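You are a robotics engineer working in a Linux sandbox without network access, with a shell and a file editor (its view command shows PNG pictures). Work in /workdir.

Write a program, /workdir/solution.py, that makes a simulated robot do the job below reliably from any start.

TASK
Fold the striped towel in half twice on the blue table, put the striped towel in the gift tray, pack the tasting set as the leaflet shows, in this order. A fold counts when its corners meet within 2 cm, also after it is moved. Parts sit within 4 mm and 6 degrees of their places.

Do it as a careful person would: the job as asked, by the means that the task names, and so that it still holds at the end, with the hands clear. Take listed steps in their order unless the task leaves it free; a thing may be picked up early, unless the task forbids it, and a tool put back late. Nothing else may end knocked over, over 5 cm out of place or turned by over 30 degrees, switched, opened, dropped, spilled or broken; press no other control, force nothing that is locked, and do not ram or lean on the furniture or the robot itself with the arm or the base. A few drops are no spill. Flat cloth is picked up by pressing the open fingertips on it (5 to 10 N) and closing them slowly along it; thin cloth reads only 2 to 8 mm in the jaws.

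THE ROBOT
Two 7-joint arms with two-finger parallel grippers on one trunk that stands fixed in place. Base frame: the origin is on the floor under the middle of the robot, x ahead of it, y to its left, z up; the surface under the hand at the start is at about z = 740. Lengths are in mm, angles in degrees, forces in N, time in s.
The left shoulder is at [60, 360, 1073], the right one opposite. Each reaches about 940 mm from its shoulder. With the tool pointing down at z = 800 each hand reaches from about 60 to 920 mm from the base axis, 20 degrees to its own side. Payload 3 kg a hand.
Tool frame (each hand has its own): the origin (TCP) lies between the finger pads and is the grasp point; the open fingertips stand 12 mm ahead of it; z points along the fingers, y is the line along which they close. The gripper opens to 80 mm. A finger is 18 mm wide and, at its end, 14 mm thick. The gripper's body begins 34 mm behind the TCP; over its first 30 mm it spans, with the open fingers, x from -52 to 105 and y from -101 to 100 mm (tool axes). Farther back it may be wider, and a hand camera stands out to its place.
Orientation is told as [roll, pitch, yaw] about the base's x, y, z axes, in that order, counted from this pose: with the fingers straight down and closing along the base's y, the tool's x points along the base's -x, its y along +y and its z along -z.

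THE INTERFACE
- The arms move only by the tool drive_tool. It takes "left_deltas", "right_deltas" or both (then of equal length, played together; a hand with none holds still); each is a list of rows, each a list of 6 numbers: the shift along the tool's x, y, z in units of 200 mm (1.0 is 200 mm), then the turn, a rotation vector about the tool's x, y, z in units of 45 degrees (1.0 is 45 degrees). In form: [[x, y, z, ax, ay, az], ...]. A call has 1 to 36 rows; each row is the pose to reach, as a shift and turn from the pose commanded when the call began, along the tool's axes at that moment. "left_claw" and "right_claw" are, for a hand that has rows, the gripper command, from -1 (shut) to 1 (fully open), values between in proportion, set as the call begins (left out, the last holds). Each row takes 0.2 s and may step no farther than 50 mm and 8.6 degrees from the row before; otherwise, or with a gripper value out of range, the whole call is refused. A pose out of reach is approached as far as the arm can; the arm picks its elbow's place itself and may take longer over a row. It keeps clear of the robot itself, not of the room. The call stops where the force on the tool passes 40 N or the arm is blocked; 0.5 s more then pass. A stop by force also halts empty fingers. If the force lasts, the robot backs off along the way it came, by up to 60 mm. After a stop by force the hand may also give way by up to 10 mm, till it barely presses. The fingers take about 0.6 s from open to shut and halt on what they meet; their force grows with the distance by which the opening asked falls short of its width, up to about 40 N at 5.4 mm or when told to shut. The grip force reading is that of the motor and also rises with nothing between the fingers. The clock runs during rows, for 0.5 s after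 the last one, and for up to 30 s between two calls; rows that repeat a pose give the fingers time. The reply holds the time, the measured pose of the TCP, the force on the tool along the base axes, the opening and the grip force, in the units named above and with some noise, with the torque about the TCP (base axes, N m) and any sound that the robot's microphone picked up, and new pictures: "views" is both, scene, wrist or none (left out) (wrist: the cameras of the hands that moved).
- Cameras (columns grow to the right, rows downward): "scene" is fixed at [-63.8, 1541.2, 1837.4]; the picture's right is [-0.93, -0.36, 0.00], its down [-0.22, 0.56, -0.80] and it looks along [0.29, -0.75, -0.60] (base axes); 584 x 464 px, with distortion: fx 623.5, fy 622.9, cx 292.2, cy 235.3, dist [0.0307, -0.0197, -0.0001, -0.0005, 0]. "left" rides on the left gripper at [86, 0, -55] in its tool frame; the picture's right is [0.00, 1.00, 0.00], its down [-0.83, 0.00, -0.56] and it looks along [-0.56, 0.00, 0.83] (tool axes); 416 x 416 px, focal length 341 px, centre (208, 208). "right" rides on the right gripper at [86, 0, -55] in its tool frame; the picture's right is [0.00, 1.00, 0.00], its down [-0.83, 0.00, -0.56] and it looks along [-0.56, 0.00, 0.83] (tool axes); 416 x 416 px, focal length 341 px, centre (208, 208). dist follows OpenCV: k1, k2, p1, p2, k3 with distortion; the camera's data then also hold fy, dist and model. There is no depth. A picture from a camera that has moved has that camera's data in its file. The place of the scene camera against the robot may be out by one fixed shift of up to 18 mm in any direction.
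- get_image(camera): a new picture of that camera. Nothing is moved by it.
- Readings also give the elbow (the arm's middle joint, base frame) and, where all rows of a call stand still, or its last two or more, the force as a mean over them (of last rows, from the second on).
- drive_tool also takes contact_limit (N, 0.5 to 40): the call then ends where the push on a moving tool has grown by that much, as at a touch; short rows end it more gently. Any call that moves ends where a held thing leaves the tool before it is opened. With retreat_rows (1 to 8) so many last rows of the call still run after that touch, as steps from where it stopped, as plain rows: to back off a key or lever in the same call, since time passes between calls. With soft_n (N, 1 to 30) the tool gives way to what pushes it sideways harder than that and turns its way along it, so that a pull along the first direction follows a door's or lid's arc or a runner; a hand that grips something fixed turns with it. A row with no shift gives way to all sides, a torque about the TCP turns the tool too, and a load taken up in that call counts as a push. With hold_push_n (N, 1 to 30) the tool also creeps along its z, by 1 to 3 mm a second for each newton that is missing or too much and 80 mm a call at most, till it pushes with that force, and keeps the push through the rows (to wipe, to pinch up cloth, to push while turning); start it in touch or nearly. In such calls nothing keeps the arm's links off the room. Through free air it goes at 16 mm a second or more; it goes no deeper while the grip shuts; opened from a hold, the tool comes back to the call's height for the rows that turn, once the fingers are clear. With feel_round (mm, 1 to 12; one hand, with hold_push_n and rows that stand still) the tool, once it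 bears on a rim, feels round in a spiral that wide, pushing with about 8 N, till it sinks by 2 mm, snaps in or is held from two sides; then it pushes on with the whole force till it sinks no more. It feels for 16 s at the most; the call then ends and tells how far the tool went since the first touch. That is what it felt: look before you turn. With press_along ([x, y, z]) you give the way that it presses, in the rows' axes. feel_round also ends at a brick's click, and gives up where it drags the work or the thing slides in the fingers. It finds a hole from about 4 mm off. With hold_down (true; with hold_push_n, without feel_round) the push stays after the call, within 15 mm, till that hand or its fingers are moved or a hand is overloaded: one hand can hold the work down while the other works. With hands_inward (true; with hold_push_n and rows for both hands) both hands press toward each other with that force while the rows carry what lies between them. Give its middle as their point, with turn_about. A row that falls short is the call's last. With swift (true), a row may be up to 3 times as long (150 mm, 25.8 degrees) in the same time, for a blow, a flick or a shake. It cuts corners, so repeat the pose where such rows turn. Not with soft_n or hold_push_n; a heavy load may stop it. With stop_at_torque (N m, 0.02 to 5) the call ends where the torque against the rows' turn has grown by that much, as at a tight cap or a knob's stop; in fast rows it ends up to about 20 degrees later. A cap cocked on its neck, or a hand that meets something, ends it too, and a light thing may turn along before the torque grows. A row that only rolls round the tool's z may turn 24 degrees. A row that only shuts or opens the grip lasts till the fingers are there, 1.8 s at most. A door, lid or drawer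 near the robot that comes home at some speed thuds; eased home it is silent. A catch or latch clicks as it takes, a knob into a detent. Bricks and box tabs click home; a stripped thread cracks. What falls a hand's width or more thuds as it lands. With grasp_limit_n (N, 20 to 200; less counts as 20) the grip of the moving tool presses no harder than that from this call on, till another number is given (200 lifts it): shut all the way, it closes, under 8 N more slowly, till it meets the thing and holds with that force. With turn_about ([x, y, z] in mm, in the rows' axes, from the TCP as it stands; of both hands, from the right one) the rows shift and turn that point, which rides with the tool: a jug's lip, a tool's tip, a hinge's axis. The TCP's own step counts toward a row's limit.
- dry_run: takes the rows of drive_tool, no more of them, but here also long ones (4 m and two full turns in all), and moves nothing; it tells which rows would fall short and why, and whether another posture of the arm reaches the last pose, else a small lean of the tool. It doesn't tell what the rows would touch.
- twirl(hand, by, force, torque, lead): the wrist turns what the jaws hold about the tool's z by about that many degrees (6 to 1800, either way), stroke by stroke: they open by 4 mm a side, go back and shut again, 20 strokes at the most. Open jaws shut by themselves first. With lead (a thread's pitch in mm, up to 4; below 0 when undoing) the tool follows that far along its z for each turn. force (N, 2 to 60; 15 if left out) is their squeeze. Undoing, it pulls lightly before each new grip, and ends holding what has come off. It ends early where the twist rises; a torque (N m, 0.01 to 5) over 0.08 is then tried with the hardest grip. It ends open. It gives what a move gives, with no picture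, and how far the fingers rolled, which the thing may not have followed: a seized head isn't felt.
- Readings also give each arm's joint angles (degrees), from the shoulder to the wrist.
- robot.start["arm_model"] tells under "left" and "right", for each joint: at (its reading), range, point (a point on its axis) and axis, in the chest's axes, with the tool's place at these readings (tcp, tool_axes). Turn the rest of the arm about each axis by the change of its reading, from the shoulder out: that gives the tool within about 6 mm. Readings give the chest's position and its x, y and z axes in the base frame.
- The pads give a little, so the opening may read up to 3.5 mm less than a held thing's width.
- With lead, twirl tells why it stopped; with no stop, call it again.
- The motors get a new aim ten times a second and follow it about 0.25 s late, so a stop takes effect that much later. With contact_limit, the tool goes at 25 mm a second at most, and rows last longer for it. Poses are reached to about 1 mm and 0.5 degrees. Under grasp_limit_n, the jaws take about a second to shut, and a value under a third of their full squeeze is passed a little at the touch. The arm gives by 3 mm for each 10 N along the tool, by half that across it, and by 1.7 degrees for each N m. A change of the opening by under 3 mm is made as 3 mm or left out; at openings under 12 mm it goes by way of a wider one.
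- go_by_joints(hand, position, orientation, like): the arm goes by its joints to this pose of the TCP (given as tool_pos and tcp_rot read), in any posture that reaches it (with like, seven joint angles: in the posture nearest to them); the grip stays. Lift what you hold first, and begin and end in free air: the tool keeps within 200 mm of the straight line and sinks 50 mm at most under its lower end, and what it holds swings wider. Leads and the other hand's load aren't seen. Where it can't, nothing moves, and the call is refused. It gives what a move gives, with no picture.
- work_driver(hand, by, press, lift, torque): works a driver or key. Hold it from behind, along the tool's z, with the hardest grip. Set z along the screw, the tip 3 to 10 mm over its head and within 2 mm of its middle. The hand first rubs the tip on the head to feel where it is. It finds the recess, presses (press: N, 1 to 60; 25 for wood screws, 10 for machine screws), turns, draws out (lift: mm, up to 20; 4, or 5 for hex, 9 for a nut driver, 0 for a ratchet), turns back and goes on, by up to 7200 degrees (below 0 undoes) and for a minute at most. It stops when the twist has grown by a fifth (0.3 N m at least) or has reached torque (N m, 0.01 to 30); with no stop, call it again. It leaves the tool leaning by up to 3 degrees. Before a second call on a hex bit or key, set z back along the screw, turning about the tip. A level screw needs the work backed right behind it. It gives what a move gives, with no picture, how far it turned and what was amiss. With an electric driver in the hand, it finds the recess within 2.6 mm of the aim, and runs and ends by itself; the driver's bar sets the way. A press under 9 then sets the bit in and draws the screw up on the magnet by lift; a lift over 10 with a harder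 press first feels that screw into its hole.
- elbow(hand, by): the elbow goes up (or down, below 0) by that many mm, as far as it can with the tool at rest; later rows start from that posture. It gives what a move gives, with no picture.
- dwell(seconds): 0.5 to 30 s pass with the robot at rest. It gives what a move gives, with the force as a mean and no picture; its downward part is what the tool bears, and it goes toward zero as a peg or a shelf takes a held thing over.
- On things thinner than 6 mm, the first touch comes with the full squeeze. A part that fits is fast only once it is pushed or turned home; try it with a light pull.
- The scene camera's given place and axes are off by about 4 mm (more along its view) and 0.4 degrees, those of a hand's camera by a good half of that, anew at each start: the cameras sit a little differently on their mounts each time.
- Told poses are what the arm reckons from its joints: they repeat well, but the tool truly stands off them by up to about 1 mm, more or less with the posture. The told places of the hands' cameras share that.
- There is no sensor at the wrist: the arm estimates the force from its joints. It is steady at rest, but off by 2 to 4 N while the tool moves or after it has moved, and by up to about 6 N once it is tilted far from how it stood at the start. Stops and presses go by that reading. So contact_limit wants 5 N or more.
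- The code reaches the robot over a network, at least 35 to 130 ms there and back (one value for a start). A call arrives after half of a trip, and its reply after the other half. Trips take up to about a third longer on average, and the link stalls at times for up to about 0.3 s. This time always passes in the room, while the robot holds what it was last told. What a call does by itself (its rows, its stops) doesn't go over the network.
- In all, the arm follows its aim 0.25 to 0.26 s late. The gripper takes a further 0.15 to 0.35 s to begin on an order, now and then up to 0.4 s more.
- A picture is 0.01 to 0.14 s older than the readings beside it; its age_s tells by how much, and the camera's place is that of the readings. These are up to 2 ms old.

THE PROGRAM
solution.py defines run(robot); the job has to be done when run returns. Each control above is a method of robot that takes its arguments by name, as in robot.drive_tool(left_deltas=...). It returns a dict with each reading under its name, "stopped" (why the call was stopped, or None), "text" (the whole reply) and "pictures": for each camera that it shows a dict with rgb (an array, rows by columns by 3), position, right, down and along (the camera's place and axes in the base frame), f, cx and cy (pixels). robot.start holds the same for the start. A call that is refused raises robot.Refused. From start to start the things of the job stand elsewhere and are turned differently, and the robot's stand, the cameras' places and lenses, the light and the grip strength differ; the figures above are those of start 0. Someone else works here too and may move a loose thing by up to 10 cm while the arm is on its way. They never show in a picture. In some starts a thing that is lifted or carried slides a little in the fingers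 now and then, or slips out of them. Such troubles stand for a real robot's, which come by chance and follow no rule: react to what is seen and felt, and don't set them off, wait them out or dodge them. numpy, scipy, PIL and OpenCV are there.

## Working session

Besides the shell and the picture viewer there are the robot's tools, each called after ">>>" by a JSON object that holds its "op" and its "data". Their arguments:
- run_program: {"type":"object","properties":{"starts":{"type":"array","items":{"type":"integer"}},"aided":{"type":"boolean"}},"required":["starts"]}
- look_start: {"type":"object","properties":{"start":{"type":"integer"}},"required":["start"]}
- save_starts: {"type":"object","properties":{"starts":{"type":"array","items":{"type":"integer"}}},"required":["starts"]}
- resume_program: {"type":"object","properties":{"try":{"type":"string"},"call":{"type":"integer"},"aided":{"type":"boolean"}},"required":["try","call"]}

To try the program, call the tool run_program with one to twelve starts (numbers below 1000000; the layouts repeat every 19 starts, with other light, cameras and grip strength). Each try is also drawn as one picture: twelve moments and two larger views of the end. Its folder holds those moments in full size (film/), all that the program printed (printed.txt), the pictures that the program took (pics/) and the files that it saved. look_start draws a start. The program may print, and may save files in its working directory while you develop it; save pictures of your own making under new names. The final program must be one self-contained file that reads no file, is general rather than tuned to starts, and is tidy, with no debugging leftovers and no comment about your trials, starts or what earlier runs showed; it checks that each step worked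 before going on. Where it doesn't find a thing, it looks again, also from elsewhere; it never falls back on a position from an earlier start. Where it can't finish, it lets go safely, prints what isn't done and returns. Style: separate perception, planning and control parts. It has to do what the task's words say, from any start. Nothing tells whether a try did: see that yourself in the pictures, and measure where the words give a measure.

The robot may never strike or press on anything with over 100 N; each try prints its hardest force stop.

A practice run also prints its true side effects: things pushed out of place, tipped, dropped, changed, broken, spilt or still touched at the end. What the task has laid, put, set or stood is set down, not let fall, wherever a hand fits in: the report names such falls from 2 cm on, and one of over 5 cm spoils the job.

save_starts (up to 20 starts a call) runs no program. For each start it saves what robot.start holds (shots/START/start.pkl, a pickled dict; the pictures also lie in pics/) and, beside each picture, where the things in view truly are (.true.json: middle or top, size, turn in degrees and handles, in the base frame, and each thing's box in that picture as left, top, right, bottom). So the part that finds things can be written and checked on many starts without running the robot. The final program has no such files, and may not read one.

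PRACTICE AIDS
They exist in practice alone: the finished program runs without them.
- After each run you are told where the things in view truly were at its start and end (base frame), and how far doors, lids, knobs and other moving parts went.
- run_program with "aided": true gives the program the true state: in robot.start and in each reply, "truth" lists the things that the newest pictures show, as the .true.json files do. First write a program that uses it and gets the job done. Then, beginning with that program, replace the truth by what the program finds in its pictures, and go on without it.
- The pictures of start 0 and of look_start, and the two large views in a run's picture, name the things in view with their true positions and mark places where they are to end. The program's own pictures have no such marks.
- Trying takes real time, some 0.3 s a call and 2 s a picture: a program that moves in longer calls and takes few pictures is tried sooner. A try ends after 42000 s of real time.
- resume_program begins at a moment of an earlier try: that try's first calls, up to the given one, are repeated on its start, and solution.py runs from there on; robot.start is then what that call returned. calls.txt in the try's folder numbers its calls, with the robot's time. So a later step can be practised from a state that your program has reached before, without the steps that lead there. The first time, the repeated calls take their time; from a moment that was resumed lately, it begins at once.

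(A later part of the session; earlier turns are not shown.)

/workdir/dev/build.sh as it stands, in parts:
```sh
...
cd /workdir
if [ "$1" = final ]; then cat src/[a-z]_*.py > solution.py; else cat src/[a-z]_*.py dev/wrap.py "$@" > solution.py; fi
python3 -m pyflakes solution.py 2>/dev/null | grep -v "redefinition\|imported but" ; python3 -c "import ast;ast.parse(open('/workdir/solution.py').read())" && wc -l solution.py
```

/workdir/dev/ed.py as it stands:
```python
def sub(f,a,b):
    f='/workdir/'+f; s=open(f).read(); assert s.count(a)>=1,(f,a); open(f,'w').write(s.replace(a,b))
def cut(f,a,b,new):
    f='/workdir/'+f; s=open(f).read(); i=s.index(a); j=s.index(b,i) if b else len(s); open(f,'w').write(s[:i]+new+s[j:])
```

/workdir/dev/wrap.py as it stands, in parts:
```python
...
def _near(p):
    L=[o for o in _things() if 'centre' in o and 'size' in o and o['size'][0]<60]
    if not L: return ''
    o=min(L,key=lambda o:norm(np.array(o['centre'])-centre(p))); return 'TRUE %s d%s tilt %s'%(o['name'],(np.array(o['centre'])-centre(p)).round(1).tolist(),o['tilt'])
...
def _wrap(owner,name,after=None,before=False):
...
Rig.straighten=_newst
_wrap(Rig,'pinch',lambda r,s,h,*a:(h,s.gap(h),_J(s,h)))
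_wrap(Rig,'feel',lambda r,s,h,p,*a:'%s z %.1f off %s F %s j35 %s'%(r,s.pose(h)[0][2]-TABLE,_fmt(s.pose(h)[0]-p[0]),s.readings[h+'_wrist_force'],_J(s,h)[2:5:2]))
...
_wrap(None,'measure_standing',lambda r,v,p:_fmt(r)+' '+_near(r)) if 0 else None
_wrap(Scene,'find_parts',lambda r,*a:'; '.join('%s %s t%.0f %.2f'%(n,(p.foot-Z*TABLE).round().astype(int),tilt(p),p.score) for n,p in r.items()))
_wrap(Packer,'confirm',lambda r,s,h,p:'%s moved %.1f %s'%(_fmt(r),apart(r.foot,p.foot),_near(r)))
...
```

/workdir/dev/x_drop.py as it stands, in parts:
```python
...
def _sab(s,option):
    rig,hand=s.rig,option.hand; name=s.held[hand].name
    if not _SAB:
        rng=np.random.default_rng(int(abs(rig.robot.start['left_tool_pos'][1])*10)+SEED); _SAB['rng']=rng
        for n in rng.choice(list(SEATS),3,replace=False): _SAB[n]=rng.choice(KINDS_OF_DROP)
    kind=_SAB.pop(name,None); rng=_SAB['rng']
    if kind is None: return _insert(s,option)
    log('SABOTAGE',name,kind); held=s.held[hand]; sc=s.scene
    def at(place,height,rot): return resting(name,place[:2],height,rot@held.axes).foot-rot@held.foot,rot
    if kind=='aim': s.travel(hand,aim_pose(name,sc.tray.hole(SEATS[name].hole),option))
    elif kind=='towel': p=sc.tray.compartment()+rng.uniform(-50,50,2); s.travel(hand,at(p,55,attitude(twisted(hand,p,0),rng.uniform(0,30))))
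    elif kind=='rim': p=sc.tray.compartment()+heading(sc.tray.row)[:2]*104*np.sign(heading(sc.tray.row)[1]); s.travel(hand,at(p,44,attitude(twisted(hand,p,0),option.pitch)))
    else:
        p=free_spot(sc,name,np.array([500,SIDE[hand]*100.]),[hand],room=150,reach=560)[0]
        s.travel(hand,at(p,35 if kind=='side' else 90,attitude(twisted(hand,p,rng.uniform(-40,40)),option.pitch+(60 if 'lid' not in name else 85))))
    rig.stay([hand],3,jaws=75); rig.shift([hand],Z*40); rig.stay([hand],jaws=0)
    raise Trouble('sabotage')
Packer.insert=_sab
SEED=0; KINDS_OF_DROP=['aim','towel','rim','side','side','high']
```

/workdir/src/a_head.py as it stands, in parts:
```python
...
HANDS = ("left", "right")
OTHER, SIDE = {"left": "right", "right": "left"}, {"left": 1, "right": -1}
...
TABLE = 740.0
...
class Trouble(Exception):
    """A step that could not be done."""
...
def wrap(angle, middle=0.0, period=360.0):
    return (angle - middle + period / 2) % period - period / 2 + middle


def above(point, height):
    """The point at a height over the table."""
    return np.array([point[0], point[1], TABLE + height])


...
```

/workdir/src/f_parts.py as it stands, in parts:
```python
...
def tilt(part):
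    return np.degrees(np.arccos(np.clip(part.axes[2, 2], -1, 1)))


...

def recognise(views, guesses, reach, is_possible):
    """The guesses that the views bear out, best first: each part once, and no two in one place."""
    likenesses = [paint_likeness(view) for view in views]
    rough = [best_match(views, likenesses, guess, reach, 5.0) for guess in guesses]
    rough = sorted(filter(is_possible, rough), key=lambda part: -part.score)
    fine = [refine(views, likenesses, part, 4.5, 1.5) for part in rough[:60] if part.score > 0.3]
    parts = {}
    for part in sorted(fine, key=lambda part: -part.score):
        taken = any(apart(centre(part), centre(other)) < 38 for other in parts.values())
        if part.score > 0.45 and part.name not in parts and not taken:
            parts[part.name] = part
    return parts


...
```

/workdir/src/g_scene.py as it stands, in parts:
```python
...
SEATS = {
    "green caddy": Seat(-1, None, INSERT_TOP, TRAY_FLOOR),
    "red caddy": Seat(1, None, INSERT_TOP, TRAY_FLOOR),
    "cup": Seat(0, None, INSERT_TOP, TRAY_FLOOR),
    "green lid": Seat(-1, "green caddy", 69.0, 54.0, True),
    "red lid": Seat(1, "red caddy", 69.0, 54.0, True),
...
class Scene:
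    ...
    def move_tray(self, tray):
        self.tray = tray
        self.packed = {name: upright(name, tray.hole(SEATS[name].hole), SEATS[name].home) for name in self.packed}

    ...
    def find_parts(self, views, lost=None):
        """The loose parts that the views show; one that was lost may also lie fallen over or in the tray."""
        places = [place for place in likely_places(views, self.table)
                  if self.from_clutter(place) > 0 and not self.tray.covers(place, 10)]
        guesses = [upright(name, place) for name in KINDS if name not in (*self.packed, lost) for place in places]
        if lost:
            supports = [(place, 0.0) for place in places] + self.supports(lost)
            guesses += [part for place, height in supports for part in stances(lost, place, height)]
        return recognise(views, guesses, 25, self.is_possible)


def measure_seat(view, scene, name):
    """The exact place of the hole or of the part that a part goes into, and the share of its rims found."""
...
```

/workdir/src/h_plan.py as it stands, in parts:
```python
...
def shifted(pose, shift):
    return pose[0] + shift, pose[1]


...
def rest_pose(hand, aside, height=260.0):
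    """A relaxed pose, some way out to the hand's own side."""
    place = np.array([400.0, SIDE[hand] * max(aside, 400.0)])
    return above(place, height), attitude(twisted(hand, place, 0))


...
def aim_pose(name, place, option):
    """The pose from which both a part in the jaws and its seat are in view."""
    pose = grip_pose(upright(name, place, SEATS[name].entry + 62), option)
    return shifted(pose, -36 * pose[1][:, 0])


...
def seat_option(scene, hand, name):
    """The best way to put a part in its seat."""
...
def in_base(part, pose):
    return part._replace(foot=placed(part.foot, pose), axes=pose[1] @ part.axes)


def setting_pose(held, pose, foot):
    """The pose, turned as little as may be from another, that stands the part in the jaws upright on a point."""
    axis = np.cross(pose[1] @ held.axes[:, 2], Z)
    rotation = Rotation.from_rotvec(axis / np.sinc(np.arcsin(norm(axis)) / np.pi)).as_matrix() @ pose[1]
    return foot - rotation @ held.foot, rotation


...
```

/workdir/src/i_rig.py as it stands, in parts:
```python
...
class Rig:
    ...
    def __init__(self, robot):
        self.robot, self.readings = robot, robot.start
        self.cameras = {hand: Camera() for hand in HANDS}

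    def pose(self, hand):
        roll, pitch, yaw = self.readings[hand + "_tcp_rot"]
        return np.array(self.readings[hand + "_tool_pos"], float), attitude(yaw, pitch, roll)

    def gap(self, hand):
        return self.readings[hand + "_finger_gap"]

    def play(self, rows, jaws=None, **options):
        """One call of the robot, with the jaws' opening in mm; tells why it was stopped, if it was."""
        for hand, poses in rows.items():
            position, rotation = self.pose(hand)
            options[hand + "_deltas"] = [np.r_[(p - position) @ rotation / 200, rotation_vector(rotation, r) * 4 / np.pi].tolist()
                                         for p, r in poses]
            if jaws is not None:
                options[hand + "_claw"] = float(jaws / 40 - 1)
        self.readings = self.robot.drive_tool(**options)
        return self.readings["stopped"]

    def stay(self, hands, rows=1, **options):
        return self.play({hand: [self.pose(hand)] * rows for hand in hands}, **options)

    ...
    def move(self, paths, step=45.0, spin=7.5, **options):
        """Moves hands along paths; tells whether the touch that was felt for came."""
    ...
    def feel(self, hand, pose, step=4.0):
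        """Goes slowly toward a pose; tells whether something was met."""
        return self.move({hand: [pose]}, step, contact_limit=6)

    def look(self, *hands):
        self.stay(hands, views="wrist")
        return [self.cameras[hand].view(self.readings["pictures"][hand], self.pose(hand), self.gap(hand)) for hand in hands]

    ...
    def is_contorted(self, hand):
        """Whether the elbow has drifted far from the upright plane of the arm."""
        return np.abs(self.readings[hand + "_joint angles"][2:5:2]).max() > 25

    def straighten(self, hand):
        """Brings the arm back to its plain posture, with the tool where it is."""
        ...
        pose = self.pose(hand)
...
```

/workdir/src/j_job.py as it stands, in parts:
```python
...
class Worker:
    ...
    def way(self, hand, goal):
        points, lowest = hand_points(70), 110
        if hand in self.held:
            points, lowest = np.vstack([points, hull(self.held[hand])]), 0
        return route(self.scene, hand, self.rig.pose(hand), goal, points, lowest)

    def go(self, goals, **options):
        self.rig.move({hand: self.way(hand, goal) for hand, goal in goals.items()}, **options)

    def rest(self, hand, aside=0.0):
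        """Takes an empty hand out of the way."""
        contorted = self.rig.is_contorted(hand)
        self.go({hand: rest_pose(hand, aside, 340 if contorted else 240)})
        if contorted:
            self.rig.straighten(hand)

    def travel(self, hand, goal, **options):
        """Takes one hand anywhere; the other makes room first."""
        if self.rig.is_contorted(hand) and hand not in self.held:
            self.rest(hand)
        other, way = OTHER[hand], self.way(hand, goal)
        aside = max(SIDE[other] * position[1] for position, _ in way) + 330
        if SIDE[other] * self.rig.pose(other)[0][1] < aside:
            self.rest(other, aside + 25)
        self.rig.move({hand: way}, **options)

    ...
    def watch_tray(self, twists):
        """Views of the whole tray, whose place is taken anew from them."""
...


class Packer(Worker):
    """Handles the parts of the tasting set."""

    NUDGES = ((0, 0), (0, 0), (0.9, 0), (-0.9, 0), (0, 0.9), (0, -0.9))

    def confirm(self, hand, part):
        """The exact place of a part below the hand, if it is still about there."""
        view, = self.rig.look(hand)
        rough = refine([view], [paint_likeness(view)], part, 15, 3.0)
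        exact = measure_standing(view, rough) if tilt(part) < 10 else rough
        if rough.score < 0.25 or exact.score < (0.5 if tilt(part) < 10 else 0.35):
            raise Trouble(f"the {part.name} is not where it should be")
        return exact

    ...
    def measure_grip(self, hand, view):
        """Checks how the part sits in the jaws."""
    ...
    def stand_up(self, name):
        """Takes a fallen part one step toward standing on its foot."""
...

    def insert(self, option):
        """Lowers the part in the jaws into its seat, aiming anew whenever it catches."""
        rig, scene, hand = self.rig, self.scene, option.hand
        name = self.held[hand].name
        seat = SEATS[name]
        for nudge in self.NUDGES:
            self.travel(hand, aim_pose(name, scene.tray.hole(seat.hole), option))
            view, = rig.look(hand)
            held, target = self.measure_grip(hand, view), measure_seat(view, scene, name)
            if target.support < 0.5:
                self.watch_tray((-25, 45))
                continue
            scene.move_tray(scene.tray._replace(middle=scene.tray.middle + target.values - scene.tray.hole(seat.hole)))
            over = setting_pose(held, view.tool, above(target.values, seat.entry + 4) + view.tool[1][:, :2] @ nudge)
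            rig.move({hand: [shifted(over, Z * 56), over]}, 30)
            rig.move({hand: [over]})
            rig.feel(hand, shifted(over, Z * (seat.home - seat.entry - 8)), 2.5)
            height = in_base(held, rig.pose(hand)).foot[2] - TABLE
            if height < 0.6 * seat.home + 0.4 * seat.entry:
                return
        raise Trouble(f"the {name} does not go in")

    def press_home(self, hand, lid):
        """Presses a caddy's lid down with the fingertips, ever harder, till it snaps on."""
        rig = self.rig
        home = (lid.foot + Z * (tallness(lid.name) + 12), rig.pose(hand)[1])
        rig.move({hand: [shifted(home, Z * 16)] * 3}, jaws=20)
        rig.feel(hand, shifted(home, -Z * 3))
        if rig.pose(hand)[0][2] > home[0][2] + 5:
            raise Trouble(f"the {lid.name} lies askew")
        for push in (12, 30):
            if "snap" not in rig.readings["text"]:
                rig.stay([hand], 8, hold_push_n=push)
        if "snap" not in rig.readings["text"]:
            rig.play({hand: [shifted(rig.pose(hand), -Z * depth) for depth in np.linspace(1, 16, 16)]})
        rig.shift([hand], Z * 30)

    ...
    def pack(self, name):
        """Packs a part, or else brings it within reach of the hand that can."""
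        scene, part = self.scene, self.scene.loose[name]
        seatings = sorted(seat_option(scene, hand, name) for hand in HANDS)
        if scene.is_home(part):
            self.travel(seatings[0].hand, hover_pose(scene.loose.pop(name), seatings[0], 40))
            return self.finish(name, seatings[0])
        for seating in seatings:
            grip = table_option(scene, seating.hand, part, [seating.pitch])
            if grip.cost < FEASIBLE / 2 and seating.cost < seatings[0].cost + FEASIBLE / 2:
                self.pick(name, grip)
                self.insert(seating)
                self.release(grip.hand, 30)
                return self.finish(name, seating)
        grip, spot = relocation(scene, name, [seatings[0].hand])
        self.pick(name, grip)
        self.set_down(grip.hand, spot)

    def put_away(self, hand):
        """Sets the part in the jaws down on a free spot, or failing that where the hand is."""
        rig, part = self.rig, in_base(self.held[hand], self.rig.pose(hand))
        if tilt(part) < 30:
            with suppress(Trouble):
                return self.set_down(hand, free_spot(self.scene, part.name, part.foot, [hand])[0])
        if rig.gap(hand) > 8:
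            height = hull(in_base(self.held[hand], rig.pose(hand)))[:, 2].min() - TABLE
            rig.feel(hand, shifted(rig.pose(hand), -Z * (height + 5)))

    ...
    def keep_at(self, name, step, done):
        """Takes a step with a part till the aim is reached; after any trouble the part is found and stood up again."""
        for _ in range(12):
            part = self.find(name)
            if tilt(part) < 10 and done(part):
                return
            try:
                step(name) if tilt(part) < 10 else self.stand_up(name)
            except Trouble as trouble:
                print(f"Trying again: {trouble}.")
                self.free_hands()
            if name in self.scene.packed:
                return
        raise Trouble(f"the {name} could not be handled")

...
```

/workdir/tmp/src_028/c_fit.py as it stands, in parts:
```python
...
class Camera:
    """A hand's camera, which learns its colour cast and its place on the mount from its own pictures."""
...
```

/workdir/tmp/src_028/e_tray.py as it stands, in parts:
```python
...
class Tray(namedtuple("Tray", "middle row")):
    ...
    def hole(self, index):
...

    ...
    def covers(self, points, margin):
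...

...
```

```bash
cd /workdir && python3 - <<'E'
exec(open('dev/ed.py').read())
f='src/i_rig.py'
sub(f,'''        self.cameras = {hand: Camera() for hand in HANDS}
''','''        self.cameras = {hand: Camera() for hand in HANDS}
        self.heard_snap = False
''')
sub(f,'''        return self.readings["stopped"]
''','''        self.heard_snap |= "snap" in self.readings["text"]
        return self.readings["stopped"]
''')
f='src/j_job.py'
cut(f,'    def rest(self','    def travel','''    def rest(self, hand, aside=0.0):
        """Takes an empty hand out of the way, to its own side."""
        contorted, aside = self.rig.is_contorted(hand), max(aside, SIDE[hand] * self.rig.pose(hand)[0][1])
        self.go({hand: rest_pose(hand, aside, 340 if contorted else 240)})
        if contorted:
            with suppress(self.rig.robot.Refused):
                self.rig.straighten(hand)

''')
sub(f,'''
    NUDGES = ((0, 0), (0, 0), (0.9, 0), (-0.9, 0), (0, 0.9), (0, -0.9))
''','')
cut(f,'    def insert(self','    def press_home','''    def is_seated(self, hand):
        part = in_base(self.held[hand], self.rig.pose(hand))
        return part.foot[2] - TABLE < 0.6 * SEATS[part.name].home + 0.4 * SEATS[part.name].entry

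    def insert(self, option):
        """Lowers the part in the jaws into its seat; if it catches, it feels round, and then aims anew."""
        rig, scene, hand = self.rig, self.scene, option.hand
        name = self.held[hand].name
        seat = SEATS[name]
        for _ in range(4):
            self.travel(hand, aim_pose(name, scene.tray.hole(seat.hole), option))
            view, = rig.look(hand)
            held, target = self.measure_grip(hand, view), measure_seat(view, scene, name)
            if target.support < 0.5:
                self.watch_tray((-25, 45))
                continue
            scene.move_tray(scene.tray._replace(middle=scene.tray.middle + target.values - scene.tray.hole(seat.hole)))
            over = setting_pose(held, view.tool, above(target.values, seat.entry + 4))
            rig.move({hand: [shifted(over, Z * 56), over]}, 30)
            rig.move({hand: [over]})
            rig.feel(hand, shifted(over, Z * (seat.home - seat.entry - 8)), 2.5)
            if not self.is_seated(hand):
                rig.stay([hand], 2, hold_push_n=8, feel_round=2.5)
            if self.is_seated(hand):
                return
        raise Trouble(f"the {name} does not go in")

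''')
sub(f,'''            if "snap" not in rig.readings["text"]:
                rig.stay([hand], 8, hold_push_n=push)
        if "snap" not in rig.readings["text"]:''','''            if not rig.heard_snap:
                rig.stay([hand], 8, hold_push_n=push)
        if not rig.heard_snap:''')
sub(f,'''        seatings = sorted(seat_option(scene, hand, name) for hand in HANDS)
''','''        seatings = sorted(seat_option(scene, hand, name) for hand in HANDS)
        self.rig.heard_snap = False
''')
sub(f,'''            with suppress(Trouble):
                if hand in self.held and rig.gap(hand) > 8:
                    self.put_away(hand)
''','''            if hand in self.held:
                rig.stay([hand], 6)
            with suppress(Trouble):
                if hand in self.held and rig.gap(hand) > 8:
                    self.put_away(hand)
''')
sub(f,'''                step(name) if tilt(part) < 10 else self.stand_up(name)
''','''                (step if tilt(part) < 10 else self.stand_up)(name)
''')
sub(f,'''            with suppress(Trouble):
                worker.go({hand: rest_pose(hand, 0)})''','''            with suppress(Trouble):
                worker.rest(hand)''')
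sub('src/f_parts.py','def recognise(views, guesses, reach, is_possible):','def recognise(views, guesses, reach, is_possible, least):')
sub('src/f_parts.py','for part in rough[:60] if part.score > 0.3]','for part in rough[:60] if part.score > least(part) - 0.15]')
sub('src/f_parts.py','part.score > 0.45 and part.name not in','part.score > least(part) and part.name not in')
sub('src/g_scene.py','return recognise(views, guesses, 25, self.is_possible)','return recognise(views, guesses, 25, self.is_possible, lambda part: 0.33 if part.name == lost else 0.5)')
f='dev/x_drop.py'
sub(f,"rng.choice(list(SEATS),3,replace=False)","rng.choice(list(SEATS),NDROP,replace=False)")
sub(f,"    if kind=='aim':","""    if kind=='carry':
        goal=aim_pose(name,sc.tray.hole(SEATS[name].hole),option); way=s.way(hand,goal)
        ks=[k for k,p in enumerate(way[:-3]) if sc.tray.covers(p[0],70)] or [len(way)//2]; k=int(rng.choice(ks))
        s.travel(hand,way[k]); rig.move({hand:way[k+1:k+5]},jaws=76); rig.stay([hand],jaws=0); raise Trouble('sabotage')
    if kind=='aim':""")
sub(f,"SEED=0; KINDS_OF_DROP=['aim','towel','rim','side','side','high']","SEED=0; NDROP=3; KINDS_OF_DROP=['aim','carry','carry','carry','towel','rim','side','high']")
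sub('dev/wrap.py',"'; '.join('%s %s t%.0f %.2f'%(n,(p.foot-Z*TABLE).round().astype(int),tilt(p),p.score) for n,p in r.items()))","str(a[2:])+'; '.join('%s %s t%.0f %.2f'%(n,(p.foot-Z*TABLE).round().astype(int),tilt(p),p.score)+(' <'+_near(p)+'>' if n in a[2:] else '') for n,p in r.items()))")
sub('dev/wrap.py',"_wrap(Rig,'pinch',","_wrap(Folder,'scoop_up',lambda r,s,*a:'gaps %s %s'%(s.rig.gap('left'),s.rig.gap('right')))\n_wrap(Packer,'is_seated',lambda r,s,h:'' if r else 'NOT SEATED')\n_wrap(Rig,'pinch',")
E
dev/build.sh dev/x_drop.py
```

```text
1835 solution.py
```

>>> {"op": "run_program", "data": {"starts": [134,136,137,145,146,147,148,149,150,151,141,144], "aided": true}}

```text
start 134: the program ran to its end; ended at 981 s after 478 calls; force stops 0; side effects: none; picture: runs/040_start134/film.png
truly, at the start (base frame, mm): striped towel middle [460.0, -140.0, 741.0], its own corners [[311.0, 56.0, 741.0], [313.0, -338.0, 742.0], [610.0, -337.0, 741.0], [608.0, 58.0, 741.0]], 98% lying open; blue table top [590.0, -140.0, 740.0], turned -90.0 degrees; gift tray top [569.0, -482.0, 745.0], turned 96.0 degrees; gift tray middle [535.0, -485.0, 752.0], turned 96.0 degrees; tea caddy middle [594.0, 139.0, 772.0], turned -131.0 degrees; tea caddy middle [678.0, 169.0, 772.0], turned 79.0 degrees; tasting cup middle [502.0, 146.0, 765.0], turned 145.0 degrees; cup infuser middle [336.0, 120.0, 760.0], turned 87.0 degrees; cup lid middle [479.0, 307.0, 752.0], turned 155.0 degrees; caddy lid middle [410.0, 215.0, 749.0], turned -90.0 degrees; caddy lid middle [417.0, 137.0, 749.0], turned -88.0 degrees; leaflet middle [814.0, -119.0, 873.0], turned -91.0 degrees
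truly, at the end (base frame, mm): 
truly, parts that move: gummed tape dispenser power switch turns from 0 (shut) to 70 (open) degrees: 70 at the start, 70 to 70 on the way, 70 at the end
t334 Trying again: sabotage.
t609 Trying again: sabotage.
t974 Stopped: the red lid could not be handled. Not done: pack the tasting set, check the result.

start 136: the program ran to its end; ended at 654 s after 311 calls; force stops 0; side effects: set caddy red/cap on the floor; picture: runs/040_start136/film.png
truly, at the start (base frame, mm): striped towel middle [510.0, -90.0, 741.0], its own corners [[361.0, 106.0, 741.0], [363.0, -288.0, 742.0], [660.0, -287.0, 741.0], [658.0, 108.0, 741.0]], 98% lying open; blue table top [640.0, -90.0, 740.0], turned -90.0 degrees; gift tray top [531.0, -505.0, 745.0], turned -107.0 degrees; gift tray middle [563.0, -515.0, 752.0], turned -107.0 degrees; tea caddy middle [681.0, 223.0, 772.0], turned 96.0 degrees; tea caddy middle [605.0, 367.0, 772.0], turned 143.0 degrees; tasting cup middle [552.0, 183.0, 765.0], turned 32.0 degrees; cup infuser middle [382.0, 297.0, 760.0], turned 85.0 degrees; cup lid middle [706.0, 382.0, 752.0], turned 126.0 degrees; caddy lid middle [506.0, 289.0, 749.0], turned -94.0 degrees; caddy lid middle [466.0, 153.0, 749.0], turned -107.0 degrees
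truly, at the end (base frame, mm): striped towel middle [522.0, -511.0, 749.0], its own corners [[444.0, -417.0, 749.0], [442.0, -424.0, 752.0], [448.0, -418.0, 746.0], [447.0, -418.0, 748.0]], 26% lying open; blue table top [640.0, -90.0, 740.0], turned -90.0 degrees; gift tray top [531.0, -505.0, 745.0], turned -107.0 degrees; gift tray middle [563.0, -515.0, 752.0], turned -107.0 degrees; tea caddy middle [704.0, -490.0, 777.0], turned 53.0 degrees; tea caddy middle [664.0, -614.0, 777.0], turned -48.0 degrees; tasting cup middle [685.0, -553.0, 770.0], turned 75.0 degrees; cup infuser middle [382.0, 297.0, 760.0], turned 85.0 degrees; cup lid middle [706.0, 382.0, 752.0], turned 126.0 degrees; caddy lid middle [704.0, -490.0, 803.0], turned -31.0 degrees; gummed tape dispenser feed button middle [638.0, 755.0, 885.0], slid to -0.0 (shut 0.0, open 4.0)
truly, parts that move: gummed tape dispenser feed button slides from 0 (shut) to 4 (open) mm: -0 at the start, -0 to -0 on the way, -0 at the end
t213 Trying again: the green caddy is not where it should be.
t251 Trying again: stopped in row 7 (right hand): the held thing left the tool.
t447 Trying again: a pose is out of reach.
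t572 Trying again: sabotage.
t643 Stopped: the red lid was not found. Not done: pack the tasting set, check the result.

start 137: the program ran to its end; ended at 776 s after 397 calls; force stops 0; side effects: none; picture: runs/040_start137/film.png
truly, at the start (base frame, mm): striped towel middle [505.0, -68.0, 741.0], its own corners [[346.0, 121.0, 741.0], [368.0, -273.0, 742.0], [664.0, -257.0, 741.0], [643.0, 136.0, 744.0]], 100% lying open; blue table top [690.0, -90.0, 740.0], turned -90.0 degrees; gift tray top [621.0, -470.0, 745.0], turned 68.0 degrees; gift tray middle [590.0, -457.0, 752.0], turned 68.0 degrees; tea caddy middle [648.0, 158.0, 772.0], turned -125.0 degrees; tea caddy middle [740.0, 321.0, 772.0], turned 109.0 degrees; tasting cup middle [838.0, 192.0, 765.0], turned 115.0 degrees; cup infuser middle [656.0, 290.0, 760.0], turned -70.0 degrees; cup lid middle [568.0, 438.0, 752.0], turned -112.0 degrees; caddy lid middle [508.0, 283.0, 749.0], turned -110.0 degrees; caddy lid middle [521.0, 174.0, 749.0], turned -105.0 degrees
truly, at the end (base frame, mm): striped towel middle [618.0, -467.0, 749.0], its own corners [[565.0, -357.0, 749.0], [558.0, -371.0, 753.0], [556.0, -361.0, 746.0], [556.0, -367.0, 748.0]], 26% lying open; blue table top [690.0, -90.0, 740.0], turned -90.0 degrees; gift tray top [621.0, -470.0, 745.0], turned 68.0 degrees; gift tray middle [590.0, -457.0, 752.0], turned 68.0 degrees; tea caddy middle [448.0, -470.0, 777.0], turned -128.0 degrees; tea caddy middle [498.0, -348.0, 777.0], turned 96.0 degrees; tasting cup middle [473.0, -409.0, 770.0], turned 128.0 degrees; cup infuser middle [656.0, 290.0, 760.0], turned -70.0 degrees; cup lid middle [568.0, 438.0, 752.0], turned -112.0 degrees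; caddy lid middle [606.0, -94.0, 749.0], turned -18.0 degrees; caddy lid middle [420.0, 205.0, 749.0], turned -106.0 degrees
t281 Trying again: stopped in row 7 (right hand): the held thing left the tool.
t419 Trying again: sabotage.
t518 Trying again: stopped in row 11 (right hand): the held thing left the tool.
t770 Stopped: the green lid could not be handled. Not done: pack the tasting set, check the result.

start 145: the program ran to its end; ended at 421 s after 181 calls; force stops 0; side effects: none; picture: runs/040_start145/film.png
truly, at the start (base frame, mm): striped towel middle [510.0, -40.0, 741.0], its own corners [[361.0, 156.0, 741.0], [363.0, -238.0, 742.0], [660.0, -237.0, 741.0], [658.0, 158.0, 741.0]], 98% lying open; blue table top [640.0, -40.0, 740.0], turned -90.0 degrees; gift tray top [459.0, -408.0, 745.0], turned -177.0 degrees; gift tray middle [460.0, -442.0, 752.0], turned -177.0 degrees; tea caddy middle [604.0, 422.0, 772.0], turned -31.0 degrees; tea caddy middle [659.0, 204.0, 772.0], turned 99.0 degrees; tasting cup middle [695.0, 324.0, 765.0], turned -172.0 degrees; cup infuser middle [354.0, 463.0, 760.0], turned 32.0 degrees; cup lid middle [553.0, 200.0, 752.0], turned -127.0 degrees; caddy lid middle [444.0, 305.0, 749.0], turned -89.0 degrees; caddy lid middle [393.0, 209.0, 749.0], turned -94.0 degrees; leaflet middle [844.0, -25.0, 873.0], turned -93.0 degrees
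truly, at the end (base frame, mm): striped towel middle [461.0, -407.0, 748.0], its own corners [[540.0, -315.0, 749.0], [532.0, -316.0, 753.0], [536.0, -313.0, 746.0], [538.0, -314.0, 747.0]], 26% lying open; blue table top [640.0, -40.0, 740.0], turned -90.0 degrees; gift tray top [459.0, -408.0, 745.0], turned -177.0 degrees; gift tray middle [460.0, -442.0, 752.0], turned -177.0 degrees; tea caddy middle [407.0, -561.0, 779.0], turned -4.0 degrees; tea caddy middle [659.0, 204.0, 772.0], turned 99.0 degrees; tasting cup middle [695.0, 324.0, 765.0], turned -172.0 degrees; cup infuser middle [354.0, 463.0, 760.0], turned 32.0 degrees; cup lid middle [553.0, 200.0, 752.0], turned -127.0 degrees; caddy lid middle [444.0, 305.0, 749.0], turned -89.0 degrees; caddy lid middle [393.0, 209.0, 749.0], turned -94.0 degrees
t178 Trying again: sabotage.
t237 Trying again: the jaws missed the green caddy.
t264 Trying again: the jaws missed the green caddy.
t317 Trying again: the green caddy is not where it should be.
t409 Stopped: the green caddy was not found. Not done: pack the tasting set, check the result.

start 146: the program ran to its end; ended at 556 s after 270 calls; force stops 0; side effects: none; picture: runs/040_start146/film.png
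truly, at the start (base frame, mm): striped towel middle [568.0, -116.0, 741.0], its own corners [[406.0, 70.0, 741.0], [435.0, -323.0, 742.0], [731.0, -303.0, 741.0], [703.0, 91.0, 741.0]], 100% lying open; blue table top [740.0, -140.0, 740.0], turned -90.0 degrees; gift tray top [648.0, -535.0, 745.0], turned -111.0 degrees; gift tray middle [680.0, -547.0, 752.0], turned -111.0 degrees; tea caddy middle [592.0, 201.0, 772.0], turned -10.0 degrees; tea caddy middle [754.0, 178.0, 772.0], turned -64.0 degrees; tasting cup middle [800.0, -34.0, 765.0], turned -99.0 degrees; cup infuser middle [726.0, 319.0, 760.0], turned -164.0 degrees; cup lid middle [572.0, 332.0, 752.0], turned 77.0 degrees; caddy lid middle [479.0, 208.0, 749.0], turned -81.0 degrees; caddy lid middle [513.0, 123.0, 749.0], turned -99.0 degrees
truly, at the end (base frame, mm): striped towel middle [641.0, -534.0, 749.0], its own corners [[579.0, -429.0, 749.0], [575.0, -437.0, 752.0], [579.0, -432.0, 746.0], [579.0, -431.0, 748.0]], 26% lying open; blue table top [740.0, -140.0, 740.0], turned -90.0 degrees; gift tray top [648.0, -535.0, 745.0], turned -111.0 degrees; gift tray middle [680.0, -547.0, 752.0], turned -111.0 degrees; tea caddy middle [860.0, -335.0, 765.0], turned 92.0 degrees; tea caddy middle [762.0, 204.0, 772.0], turned -62.0 degrees; tasting cup middle [474.0, 384.0, 765.0], turned -75.0 degrees; cup infuser middle [726.0, 319.0, 760.0], turned -164.0 degrees; cup lid middle [572.0, 332.0, 752.0], turned 77.0 degrees; caddy lid middle [479.0, 208.0, 749.0], turned -81.0 degrees; caddy lid middle [654.0, 401.0, 749.0], turned -28.0 degrees; gummed tape dispenser feed button middle [739.0, 705.0, 885.0], slid to -0.0 (shut 0.0, open 4.0)
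truly, parts that move: gummed tape dispenser feed button slides from 0 (shut) to 4 (open) mm: -0 at the start, -0 to -0 on the way, -0 at the end; gummed tape dispenser power switch turns from 0 (shut) to 70 (open) degrees: 70 at the start, 70 to 70 on the way, 70 at the end
t41 Trying again: the cup is not where it should be.
t285 Trying again: sabotage.
t315 Trying again: the jaws missed the green caddy.
t341 Trying again: the jaws missed the green caddy.
t366 Trying again: the jaws missed the green caddy.
t392 Trying again: the jaws missed the green caddy.
t418 Trying again: the jaws missed the green caddy.
t442 Trying again: the jaws missed the green caddy.
t466 Trying again: the jaws missed the green caddy.
t491 Trying again: the jaws missed the green caddy.
t513 Trying again: the green caddy is not where it should be.
t546 Trying again: the fingers met something at the green caddy.
t548 Stopped: the green caddy could not be handled. Not done: pack the tasting set, check the result.

start 147: the program ran to its end; ended at 1008 s after 481 calls; force stops 0; side effects: none; picture: runs/040_start147/film.png
truly, at the start (base frame, mm): striped towel middle [460.0, -40.0, 741.0], its own corners [[311.0, 156.0, 741.0], [313.0, -238.0, 742.0], [610.0, -237.0, 741.0], [608.0, 158.0, 741.0]], 98% lying open; blue table top [590.0, -40.0, 740.0], turned -90.0 degrees; gift tray top [490.0, -385.0, 745.0], turned -178.0 degrees; gift tray middle [491.0, -419.0, 752.0], turned -178.0 degrees; tea caddy middle [663.0, 363.0, 772.0], turned -68.0 degrees; tea caddy middle [398.0, 208.0, 772.0], turned 71.0 degrees; tasting cup middle [591.0, 279.0, 765.0], turned -10.0 degrees; cup infuser middle [688.0, 262.0, 760.0], turned -128.0 degrees; cup lid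 middle [495.0, 336.0, 752.0], turned 47.0 degrees; caddy lid middle [405.0, 312.0, 749.0], turned -95.0 degrees; caddy lid middle [493.0, 228.0, 749.0], turned -83.0 degrees; leaflet middle [740.0, -49.0, 873.0], turned -96.0 degrees; samples carton middle [825.0, -480.0, 805.0], turned -93.0 degrees
truly, at the end (base frame, mm): striped towel middle [489.0, -385.0, 749.0], its own corners [[565.0, -290.0, 749.0], [558.0, -291.0, 752.0], [561.0, -289.0, 746.0], [562.0, -289.0, 748.0]], 26% lying open; blue table top [590.0, -40.0, 740.0], turned -90.0 degrees; gift tray top [491.0, -385.0, 745.0], turned -178.0 degrees; gift tray middle [492.0, -419.0, 752.0], turned -178.0 degrees; tea caddy middle [562.0, -543.0, 777.0], turned -163.0 degrees; tea caddy middle [429.0, -547.0, 777.0], turned 17.0 degrees; tasting cup middle [496.0, -545.0, 770.0], turned -99.0 degrees; cup lid middle [495.0, 336.0, 752.0], turned 47.0 degrees; caddy lid middle [562.0, -543.0, 803.0], turned 164.0 degrees; caddy lid middle [472.0, -11.0, 749.0], turned -72.0 degrees
truly, parts that move: gummed tape dispenser feed button slides from 0 (shut) to 4 (open) mm: -0 at the start, -0 to -0 on the way, -0 at the end
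t228 Trying again: sabotage.
t257 Trying again: the jaws missed the red caddy.
t284 Trying again: the jaws missed the red caddy.
t312 Trying again: the jaws missed the red caddy.
t546 Trying again: stopped in row 16 (right hand): the arm was blocked.
t763 Trying again: a pose is out of reach.
t810 Trying again: a pose is out of reach.
t856 Trying again: a pose is out of reach.
t905 Trying again: a pose is out of reach.
t952 Trying again: a pose is out of reach.
t1001 Stopped: the red lid could not be handled. Not done: pack the tasting set, check the result.

start 148: the program ran to its end; ended at 352 s after 184 calls; force stops 0; side effects: none; picture: runs/040_start148/film.png
truly, at the start (base frame, mm): striped towel middle [456.0, -152.0, 741.0], its own corners [[308.0, 45.0, 741.0], [308.0, -349.0, 742.0], [605.0, -350.0, 741.0], [605.0, 45.0, 741.0]], 100% lying open; blue table top [590.0, -140.0, 740.0], turned -90.0 degrees; gift tray top [448.0, -540.0, 745.0], turned -79.0 degrees; gift tray middle [481.0, -534.0, 752.0], turned -79.0 degrees; tea caddy middle [497.0, 151.0, 772.0], turned -3.0 degrees; tea caddy middle [291.0, 104.0, 772.0], turned -24.0 degrees; tasting cup middle [584.0, 169.0, 765.0], turned 28.0 degrees; cup infuser middle [653.0, -71.0, 760.0], turned -9.0 degrees; cup lid middle [328.0, 199.0, 752.0], turned 78.0 degrees; caddy lid middle [405.0, 247.0, 749.0], turned -86.0 degrees; caddy lid middle [380.0, 122.0, 749.0], turned -94.0 degrees; leaflet middle [811.0, -120.0, 873.0], turned -87.0 degrees; samples carton middle [825.0, -580.0, 805.0], turned -93.0 degrees
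truly, at the end (base frame, mm): striped towel middle [447.0, -540.0, 749.0], its own corners [[344.0, -475.0, 749.0], [348.0, -484.0, 752.0], [343.0, -478.0, 746.0], [343.0, -477.0, 748.0]], 26% lying open; blue table top [590.0, -140.0, 740.0], turned -90.0 degrees; gift tray top [448.0, -540.0, 745.0], turned -79.0 degrees; gift tray middle [481.0, -534.0, 752.0], turned -79.0 degrees; tea caddy middle [426.0, -261.0, 765.0], turned 15.0 degrees; tea caddy middle [420.0, 366.0, 772.0], turned 25.0 degrees; tasting cup middle [617.0, 204.0, 765.0], turned 33.0 degrees; cup infuser middle [726.0, 240.0, 760.0], turned -33.0 degrees; cup lid middle [328.0, 199.0, 752.0], turned 78.0 degrees; caddy lid middle [405.0, 247.0, 749.0], turned -86.0 degrees; caddy lid middle [545.0, 382.0, 749.0], turned -85.0 degrees; gummed tape dispenser feed button middle [589.0, 705.0, 885.0], slid to -0.0 (shut 0.0, open 4.0); gummed tape dispenser power switch middle [588.0, 790.0, 900.0], turned to 70.0 degrees (shut 0.0, open 70.0)
truly, parts that move: gummed tape dispenser feed button slides from 0 (shut) to 4 (open) mm: -0 at the start, -0 to -0 on the way, -0 at the end; gummed tape dispenser power switch turns from 0 (shut) to 70 (open) degrees: 70 at the start, 70 to 70 on the way, 70 at the end
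t276 Trying again: sabotage.
t305 Trying again: the jaws missed the green caddy.
t347 Trying again: a pose is out of reach.
t350 Stopped: a pose is out of reach. Not done: pack the tasting set, check the result.

start 149: the program ran to its end; ended at 777 s after 369 calls; force stops 0; side effects: none; picture: runs/040_start149/film.png
truly, at the start (base frame, mm): striped towel middle [438.0, -27.0, 741.0], its own corners [[288.0, 169.0, 741.0], [292.0, -225.0, 742.0], [589.0, -223.0, 741.0], [585.0, 172.0, 741.0]], 100% lying open; blue table top [590.0, -40.0, 740.0], turned -90.0 degrees; gift tray top [476.0, -427.0, 745.0], turned -79.0 degrees; gift tray middle [509.0, -420.0, 752.0], turned -79.0 degrees; tea caddy middle [664.0, 404.0, 772.0], turned -32.0 degrees; tea caddy middle [489.0, 216.0, 772.0], turned -43.0 degrees; tasting cup middle [673.0, 236.0, 765.0], turned -51.0 degrees; cup infuser middle [528.0, 385.0, 760.0], turned 48.0 degrees; cup lid middle [404.0, 392.0, 752.0], turned -111.0 degrees; caddy lid middle [462.0, 305.0, 749.0], turned -88.0 degrees; caddy lid middle [342.0, 279.0, 749.0], turned -124.0 degrees; leaflet middle [819.0, -40.0, 873.0], turned -90.0 degrees
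truly, at the end (base frame, mm): striped towel middle [478.0, -431.0, 748.0], its own corners [[371.0, -373.0, 749.0], [372.0, -380.0, 753.0], [371.0, -376.0, 746.0], [370.0, -376.0, 748.0]], 26% lying open; gift tray top [476.0, -427.0, 745.0], turned -79.0 degrees; gift tray middle [509.0, -420.0, 752.0], turned -79.0 degrees; tea caddy middle [620.0, -332.0, 777.0], turned -19.0 degrees; tea caddy middle [646.0, -460.0, 777.0], turned 110.0 degrees; tasting cup middle [496.0, -438.0, 774.0], turned -149.0 degrees; cup infuser middle [528.0, 385.0, 760.0], turned 48.0 degrees; cup lid middle [404.0, 392.0, 752.0], turned -111.0 degrees; caddy lid middle [462.0, 305.0, 749.0], turned -88.0 degrees; caddy lid middle [342.0, 279.0, 749.0], turned -124.0 degrees
t235 Trying again: sabotage.
t411 Trying again: sabotage.
t433 Trying again: the cup is not where it should be.
t451 Trying again: the cup is not where it should be.
t499 Trying again: the jaws missed the cup.
t536 Trying again: the cup is not where it should be.
t571 Trying again: the cup is not where it should be.
t609 Trying again: the cup is not where it should be.
t652 Trying again: the jaws missed the cup.
t695 Trying again: the jaws missed the cup.
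t731 Trying again: the cup is not where it should be.
t770 Trying again: the cup is not where it should be.
t772 Stopped: the cup could not be handled. Not done: pack the tasting set, check the result.

start 150: the program ran to its end; ended at 452 s after 217 calls; force stops 0; side effects: none; picture: runs/040_start150/film.png
truly, at the start (base frame, mm): striped towel middle [528.0, -140.0, 741.0], its own corners [[369.0, 49.0, 741.0], [392.0, -345.0, 742.0], [688.0, -329.0, 741.0], [666.0, 65.0, 741.0]], 100% lying open; blue table top [690.0, -140.0, 740.0], turned -90.0 degrees; gift tray top [569.0, -503.0, 745.0], turned -114.0 degrees; gift tray middle [600.0, -517.0, 752.0], turned -114.0 degrees; tea caddy middle [598.0, 351.0, 772.0], turned -150.0 degrees; tea caddy middle [470.0, 386.0, 772.0], turned -53.0 degrees; tasting cup middle [759.0, 47.0, 765.0], turned 15.0 degrees; cup infuser middle [427.0, 136.0, 760.0], turned -53.0 degrees; cup lid middle [712.0, 153.0, 752.0], turned 21.0 degrees; caddy lid middle [399.0, 273.0, 749.0], turned -107.0 degrees; caddy lid middle [523.0, 136.0, 749.0], turned -77.0 degrees
truly, at the end (base frame, mm): striped towel middle [563.0, -501.0, 749.0], its own corners [[509.0, -392.0, 749.0], [505.0, -400.0, 751.0], [509.0, -394.0, 746.0], [509.0, -394.0, 748.0]], 26% lying open; gift tray top [569.0, -503.0, 745.0], turned -114.0 degrees; gift tray middle [600.0, -517.0, 752.0], turned -114.0 degrees; tea caddy middle [769.0, -479.0, 796.0], turned 134.0 degrees; tea caddy middle [470.0, 386.0, 772.0], turned -53.0 degrees; cup infuser middle [637.0, 239.0, 760.0], turned -33.0 degrees; cup lid middle [709.0, 365.0, 752.0], turned 30.0 degrees; caddy lid middle [399.0, 273.0, 749.0], turned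 -107.0 degrees; caddy lid middle [529.0, 222.0, 749.0], turned -68.0 degrees
t261 Trying again: sabotage.
t283 Trying again: the green caddy is not where it should be.
t301 Trying again: the green caddy is not where it should be.
t319 Trying again: the green caddy is not where it should be.
t338 Trying again: the green caddy is not where it should be.
t356 Trying again: the green caddy is not where it should be.
t377 Trying again: the green caddy is not where it should be.
t395 Trying again: the green caddy is not where it should be.
t413 Trying again: the green caddy is not where it should be.
t432 Trying again: the green caddy is not where it should be.
t447 Trying again: the green caddy is not where it should be.
t447 Stopped: the green caddy could not be handled. Not done: pack the tasting set, check the result.

start 151: the program ran to its end; ended at 783 s after 363 calls; force stops 0; side effects: none; picture: runs/040_start151/film.png
truly, at the start (base frame, mm): striped towel middle [610.0, 60.0, 741.0], its own corners [[461.0, 256.0, 741.0], [463.0, -138.0, 742.0], [760.0, -137.0, 741.0], [758.0, 258.0, 741.0]], 98% lying open; blue table top [740.0, 60.0, 740.0], turned -90.0 degrees; gift tray top [692.0, -295.0, 745.0], turned 108.0 degrees; gift tray middle [660.0, -305.0, 752.0], turned 108.0 degrees; tea caddy middle [858.0, 423.0, 772.0], turned -173.0 degrees; tea caddy middle [800.0, 193.0, 772.0], turned 83.0 degrees; tasting cup middle [650.0, 299.0, 765.0], turned -114.0 degrees; cup infuser middle [762.0, 489.0, 760.0], turned 31.0 degrees; cup lid middle [611.0, 561.0, 752.0], turned -25.0 degrees; caddy lid middle [664.0, 439.0, 749.0], turned -86.0 degrees; caddy lid middle [560.0, 330.0, 749.0], turned -90.0 degrees
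truly, at the end (base frame, mm): 
t304 Trying again: sabotage.
t401 Trying again: sabotage.
t774 Stopped: the green lid could not be handled. Not done: pack the tasting set, check the result.

start 141: the program ran to its end; ended at 484 s after 227 calls; force stops 1, the hardest at 40 N; side effects: none; picture: runs/040_start141/film.png
truly, at the start (base frame, mm): striped towel middle [477.0, 18.0, 741.0], its own corners [[335.0, 219.0, 741.0], [324.0, -175.0, 742.0], [620.0, -184.0, 741.0], [632.0, 211.0, 741.0]], 100% lying open; blue table top [640.0, 10.0, 740.0], turned -90.0 degrees; gift tray top [589.0, -349.0, 745.0], turned 161.0 degrees; gift tray middle [578.0, -381.0, 752.0], turned 161.0 degrees; tea caddy middle [467.0, 522.0, 772.0], turned -82.0 degrees; tea caddy middle [739.0, 451.0, 772.0], turned 6.0 degrees; tasting cup middle [534.0, 423.0, 765.0], turned 84.0 degrees; cup infuser middle [724.0, 305.0, 760.0], turned 120.0 degrees; cup lid middle [366.0, 265.0, 752.0], turned -17.0 degrees; caddy lid middle [410.0, 359.0, 749.0], turned -104.0 degrees; caddy lid middle [563.0, 264.0, 749.0], turned -72.0 degrees; leaflet middle [864.0, 36.0, 873.0], turned -93.0 degrees; samples carton middle [875.0, -430.0, 805.0], turned -93.0 degrees
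truly, at the end (base frame, mm): striped towel middle [563.0, -354.0, 750.0], its own corners [[654.0, -278.0, 749.0], [647.0, -276.0, 753.0], [653.0, -277.0, 746.0], [654.0, -277.0, 748.0]], 25% lying open; gift tray top [589.0, -349.0, 745.0], turned 161.0 degrees; gift tray middle [578.0, -381.0, 752.0], turned 161.0 degrees; tea caddy middle [446.0, -27.0, 764.0], turned -26.0 degrees; tasting cup middle [534.0, 423.0, 765.0], turned 84.0 degrees; cup lid middle [366.0, 265.0, 752.0], turned -17.0 degrees; caddy lid middle [410.0, 359.0, 749.0], turned -104.0 degrees; caddy lid middle [563.0, 264.0, 749.0], turned -72.0 degrees
truly, parts that move: gummed tape dispenser feed button slides from 0 (shut) to 4 (open) mm: -0 at the start, -0 to -0 on the way, -0 at the end
t184 Trying again: sabotage.
t220 Trying again: the jaws missed the green caddy.
t248 Trying again: the jaws missed the green caddy.
t277 Trying again: the jaws missed the green caddy.
t305 Trying again: the jaws missed the green caddy.
t332 Trying again: the jaws missed the green caddy.
t360 Trying again: the jaws missed the green caddy.
t389 Trying again: the jaws missed the green caddy.
t418 Trying again: the jaws missed the green caddy.
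t446 Trying again: the jaws missed the green caddy.
t473 Trying again: the jaws missed the green caddy.
t477 Stopped: the green caddy could not be handled. Not done: pack the tasting set, check the result.

start 144: the program ran to its end; ended at 156 s after 69 calls; force stops 0; side effects: none; picture: runs/040_start144/film.png
truly, at the start (base frame, mm): striped towel middle [450.0, 78.0, 741.0], its own corners [[311.0, 282.0, 741.0], [293.0, -112.0, 742.0], [589.0, -127.0, 741.0], [608.0, 268.0, 741.0]], 99% lying open; blue table top [590.0, 60.0, 740.0], turned -90.0 degrees; gift tray top [464.0, -370.0, 745.0], turned 44.0 degrees; gift tray middle [441.0, -345.0, 752.0], turned 44.0 degrees; tea caddy middle [547.0, 452.0, 772.0], turned 1.0 degrees; tea caddy middle [662.0, 378.0, 772.0], turned 50.0 degrees; tasting cup middle [488.0, 353.0, 765.0], turned -84.0 degrees; cup infuser middle [306.0, 402.0, 760.0], turned -2.0 degrees; cup lid middle [645.0, 552.0, 752.0], turned 75.0 degrees; caddy lid middle [389.0, 412.0, 749.0], turned -80.0 degrees; caddy lid middle [394.0, 333.0, 749.0], turned -91.0 degrees; leaflet middle [797.0, 105.0, 873.0], turned -84.0 degrees; samples carton middle [825.0, -380.0, 805.0], turned -93.0 degrees
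truly, at the end (base frame, mm): striped towel middle [470.0, -365.0, 749.0], its own corners [[472.0, -243.0, 749.0], [462.0, -256.0, 753.0], [470.0, -244.0, 746.0], [472.0, -243.0, 748.0]], 26% lying open; blue table top [590.0, 60.0, 740.0], turned -90.0 degrees; gift tray top [464.0, -370.0, 745.0], turned 44.0 degrees; gift tray middle [441.0, -345.0, 752.0], turned 44.0 degrees; tea caddy middle [547.0, 452.0, 772.0], turned 1.0 degrees; tea caddy middle [662.0, 378.0, 772.0], turned 50.0 degrees; tasting cup middle [488.0, 353.0, 765.0], turned -84.0 degrees; cup infuser middle [306.0, 402.0, 760.0], turned -2.0 degrees; cup lid middle [645.0, 552.0, 752.0], turned 75.0 degrees; caddy lid middle [389.0, 412.0, 749.0], turned -80.0 degrees; caddy lid middle [394.0, 333.0, 749.0], turned -91.0 degrees
t151 Stopped: the towel does not lie within the tray. Not done: put the towel in the tray, pack the tasting set, check the result.
```

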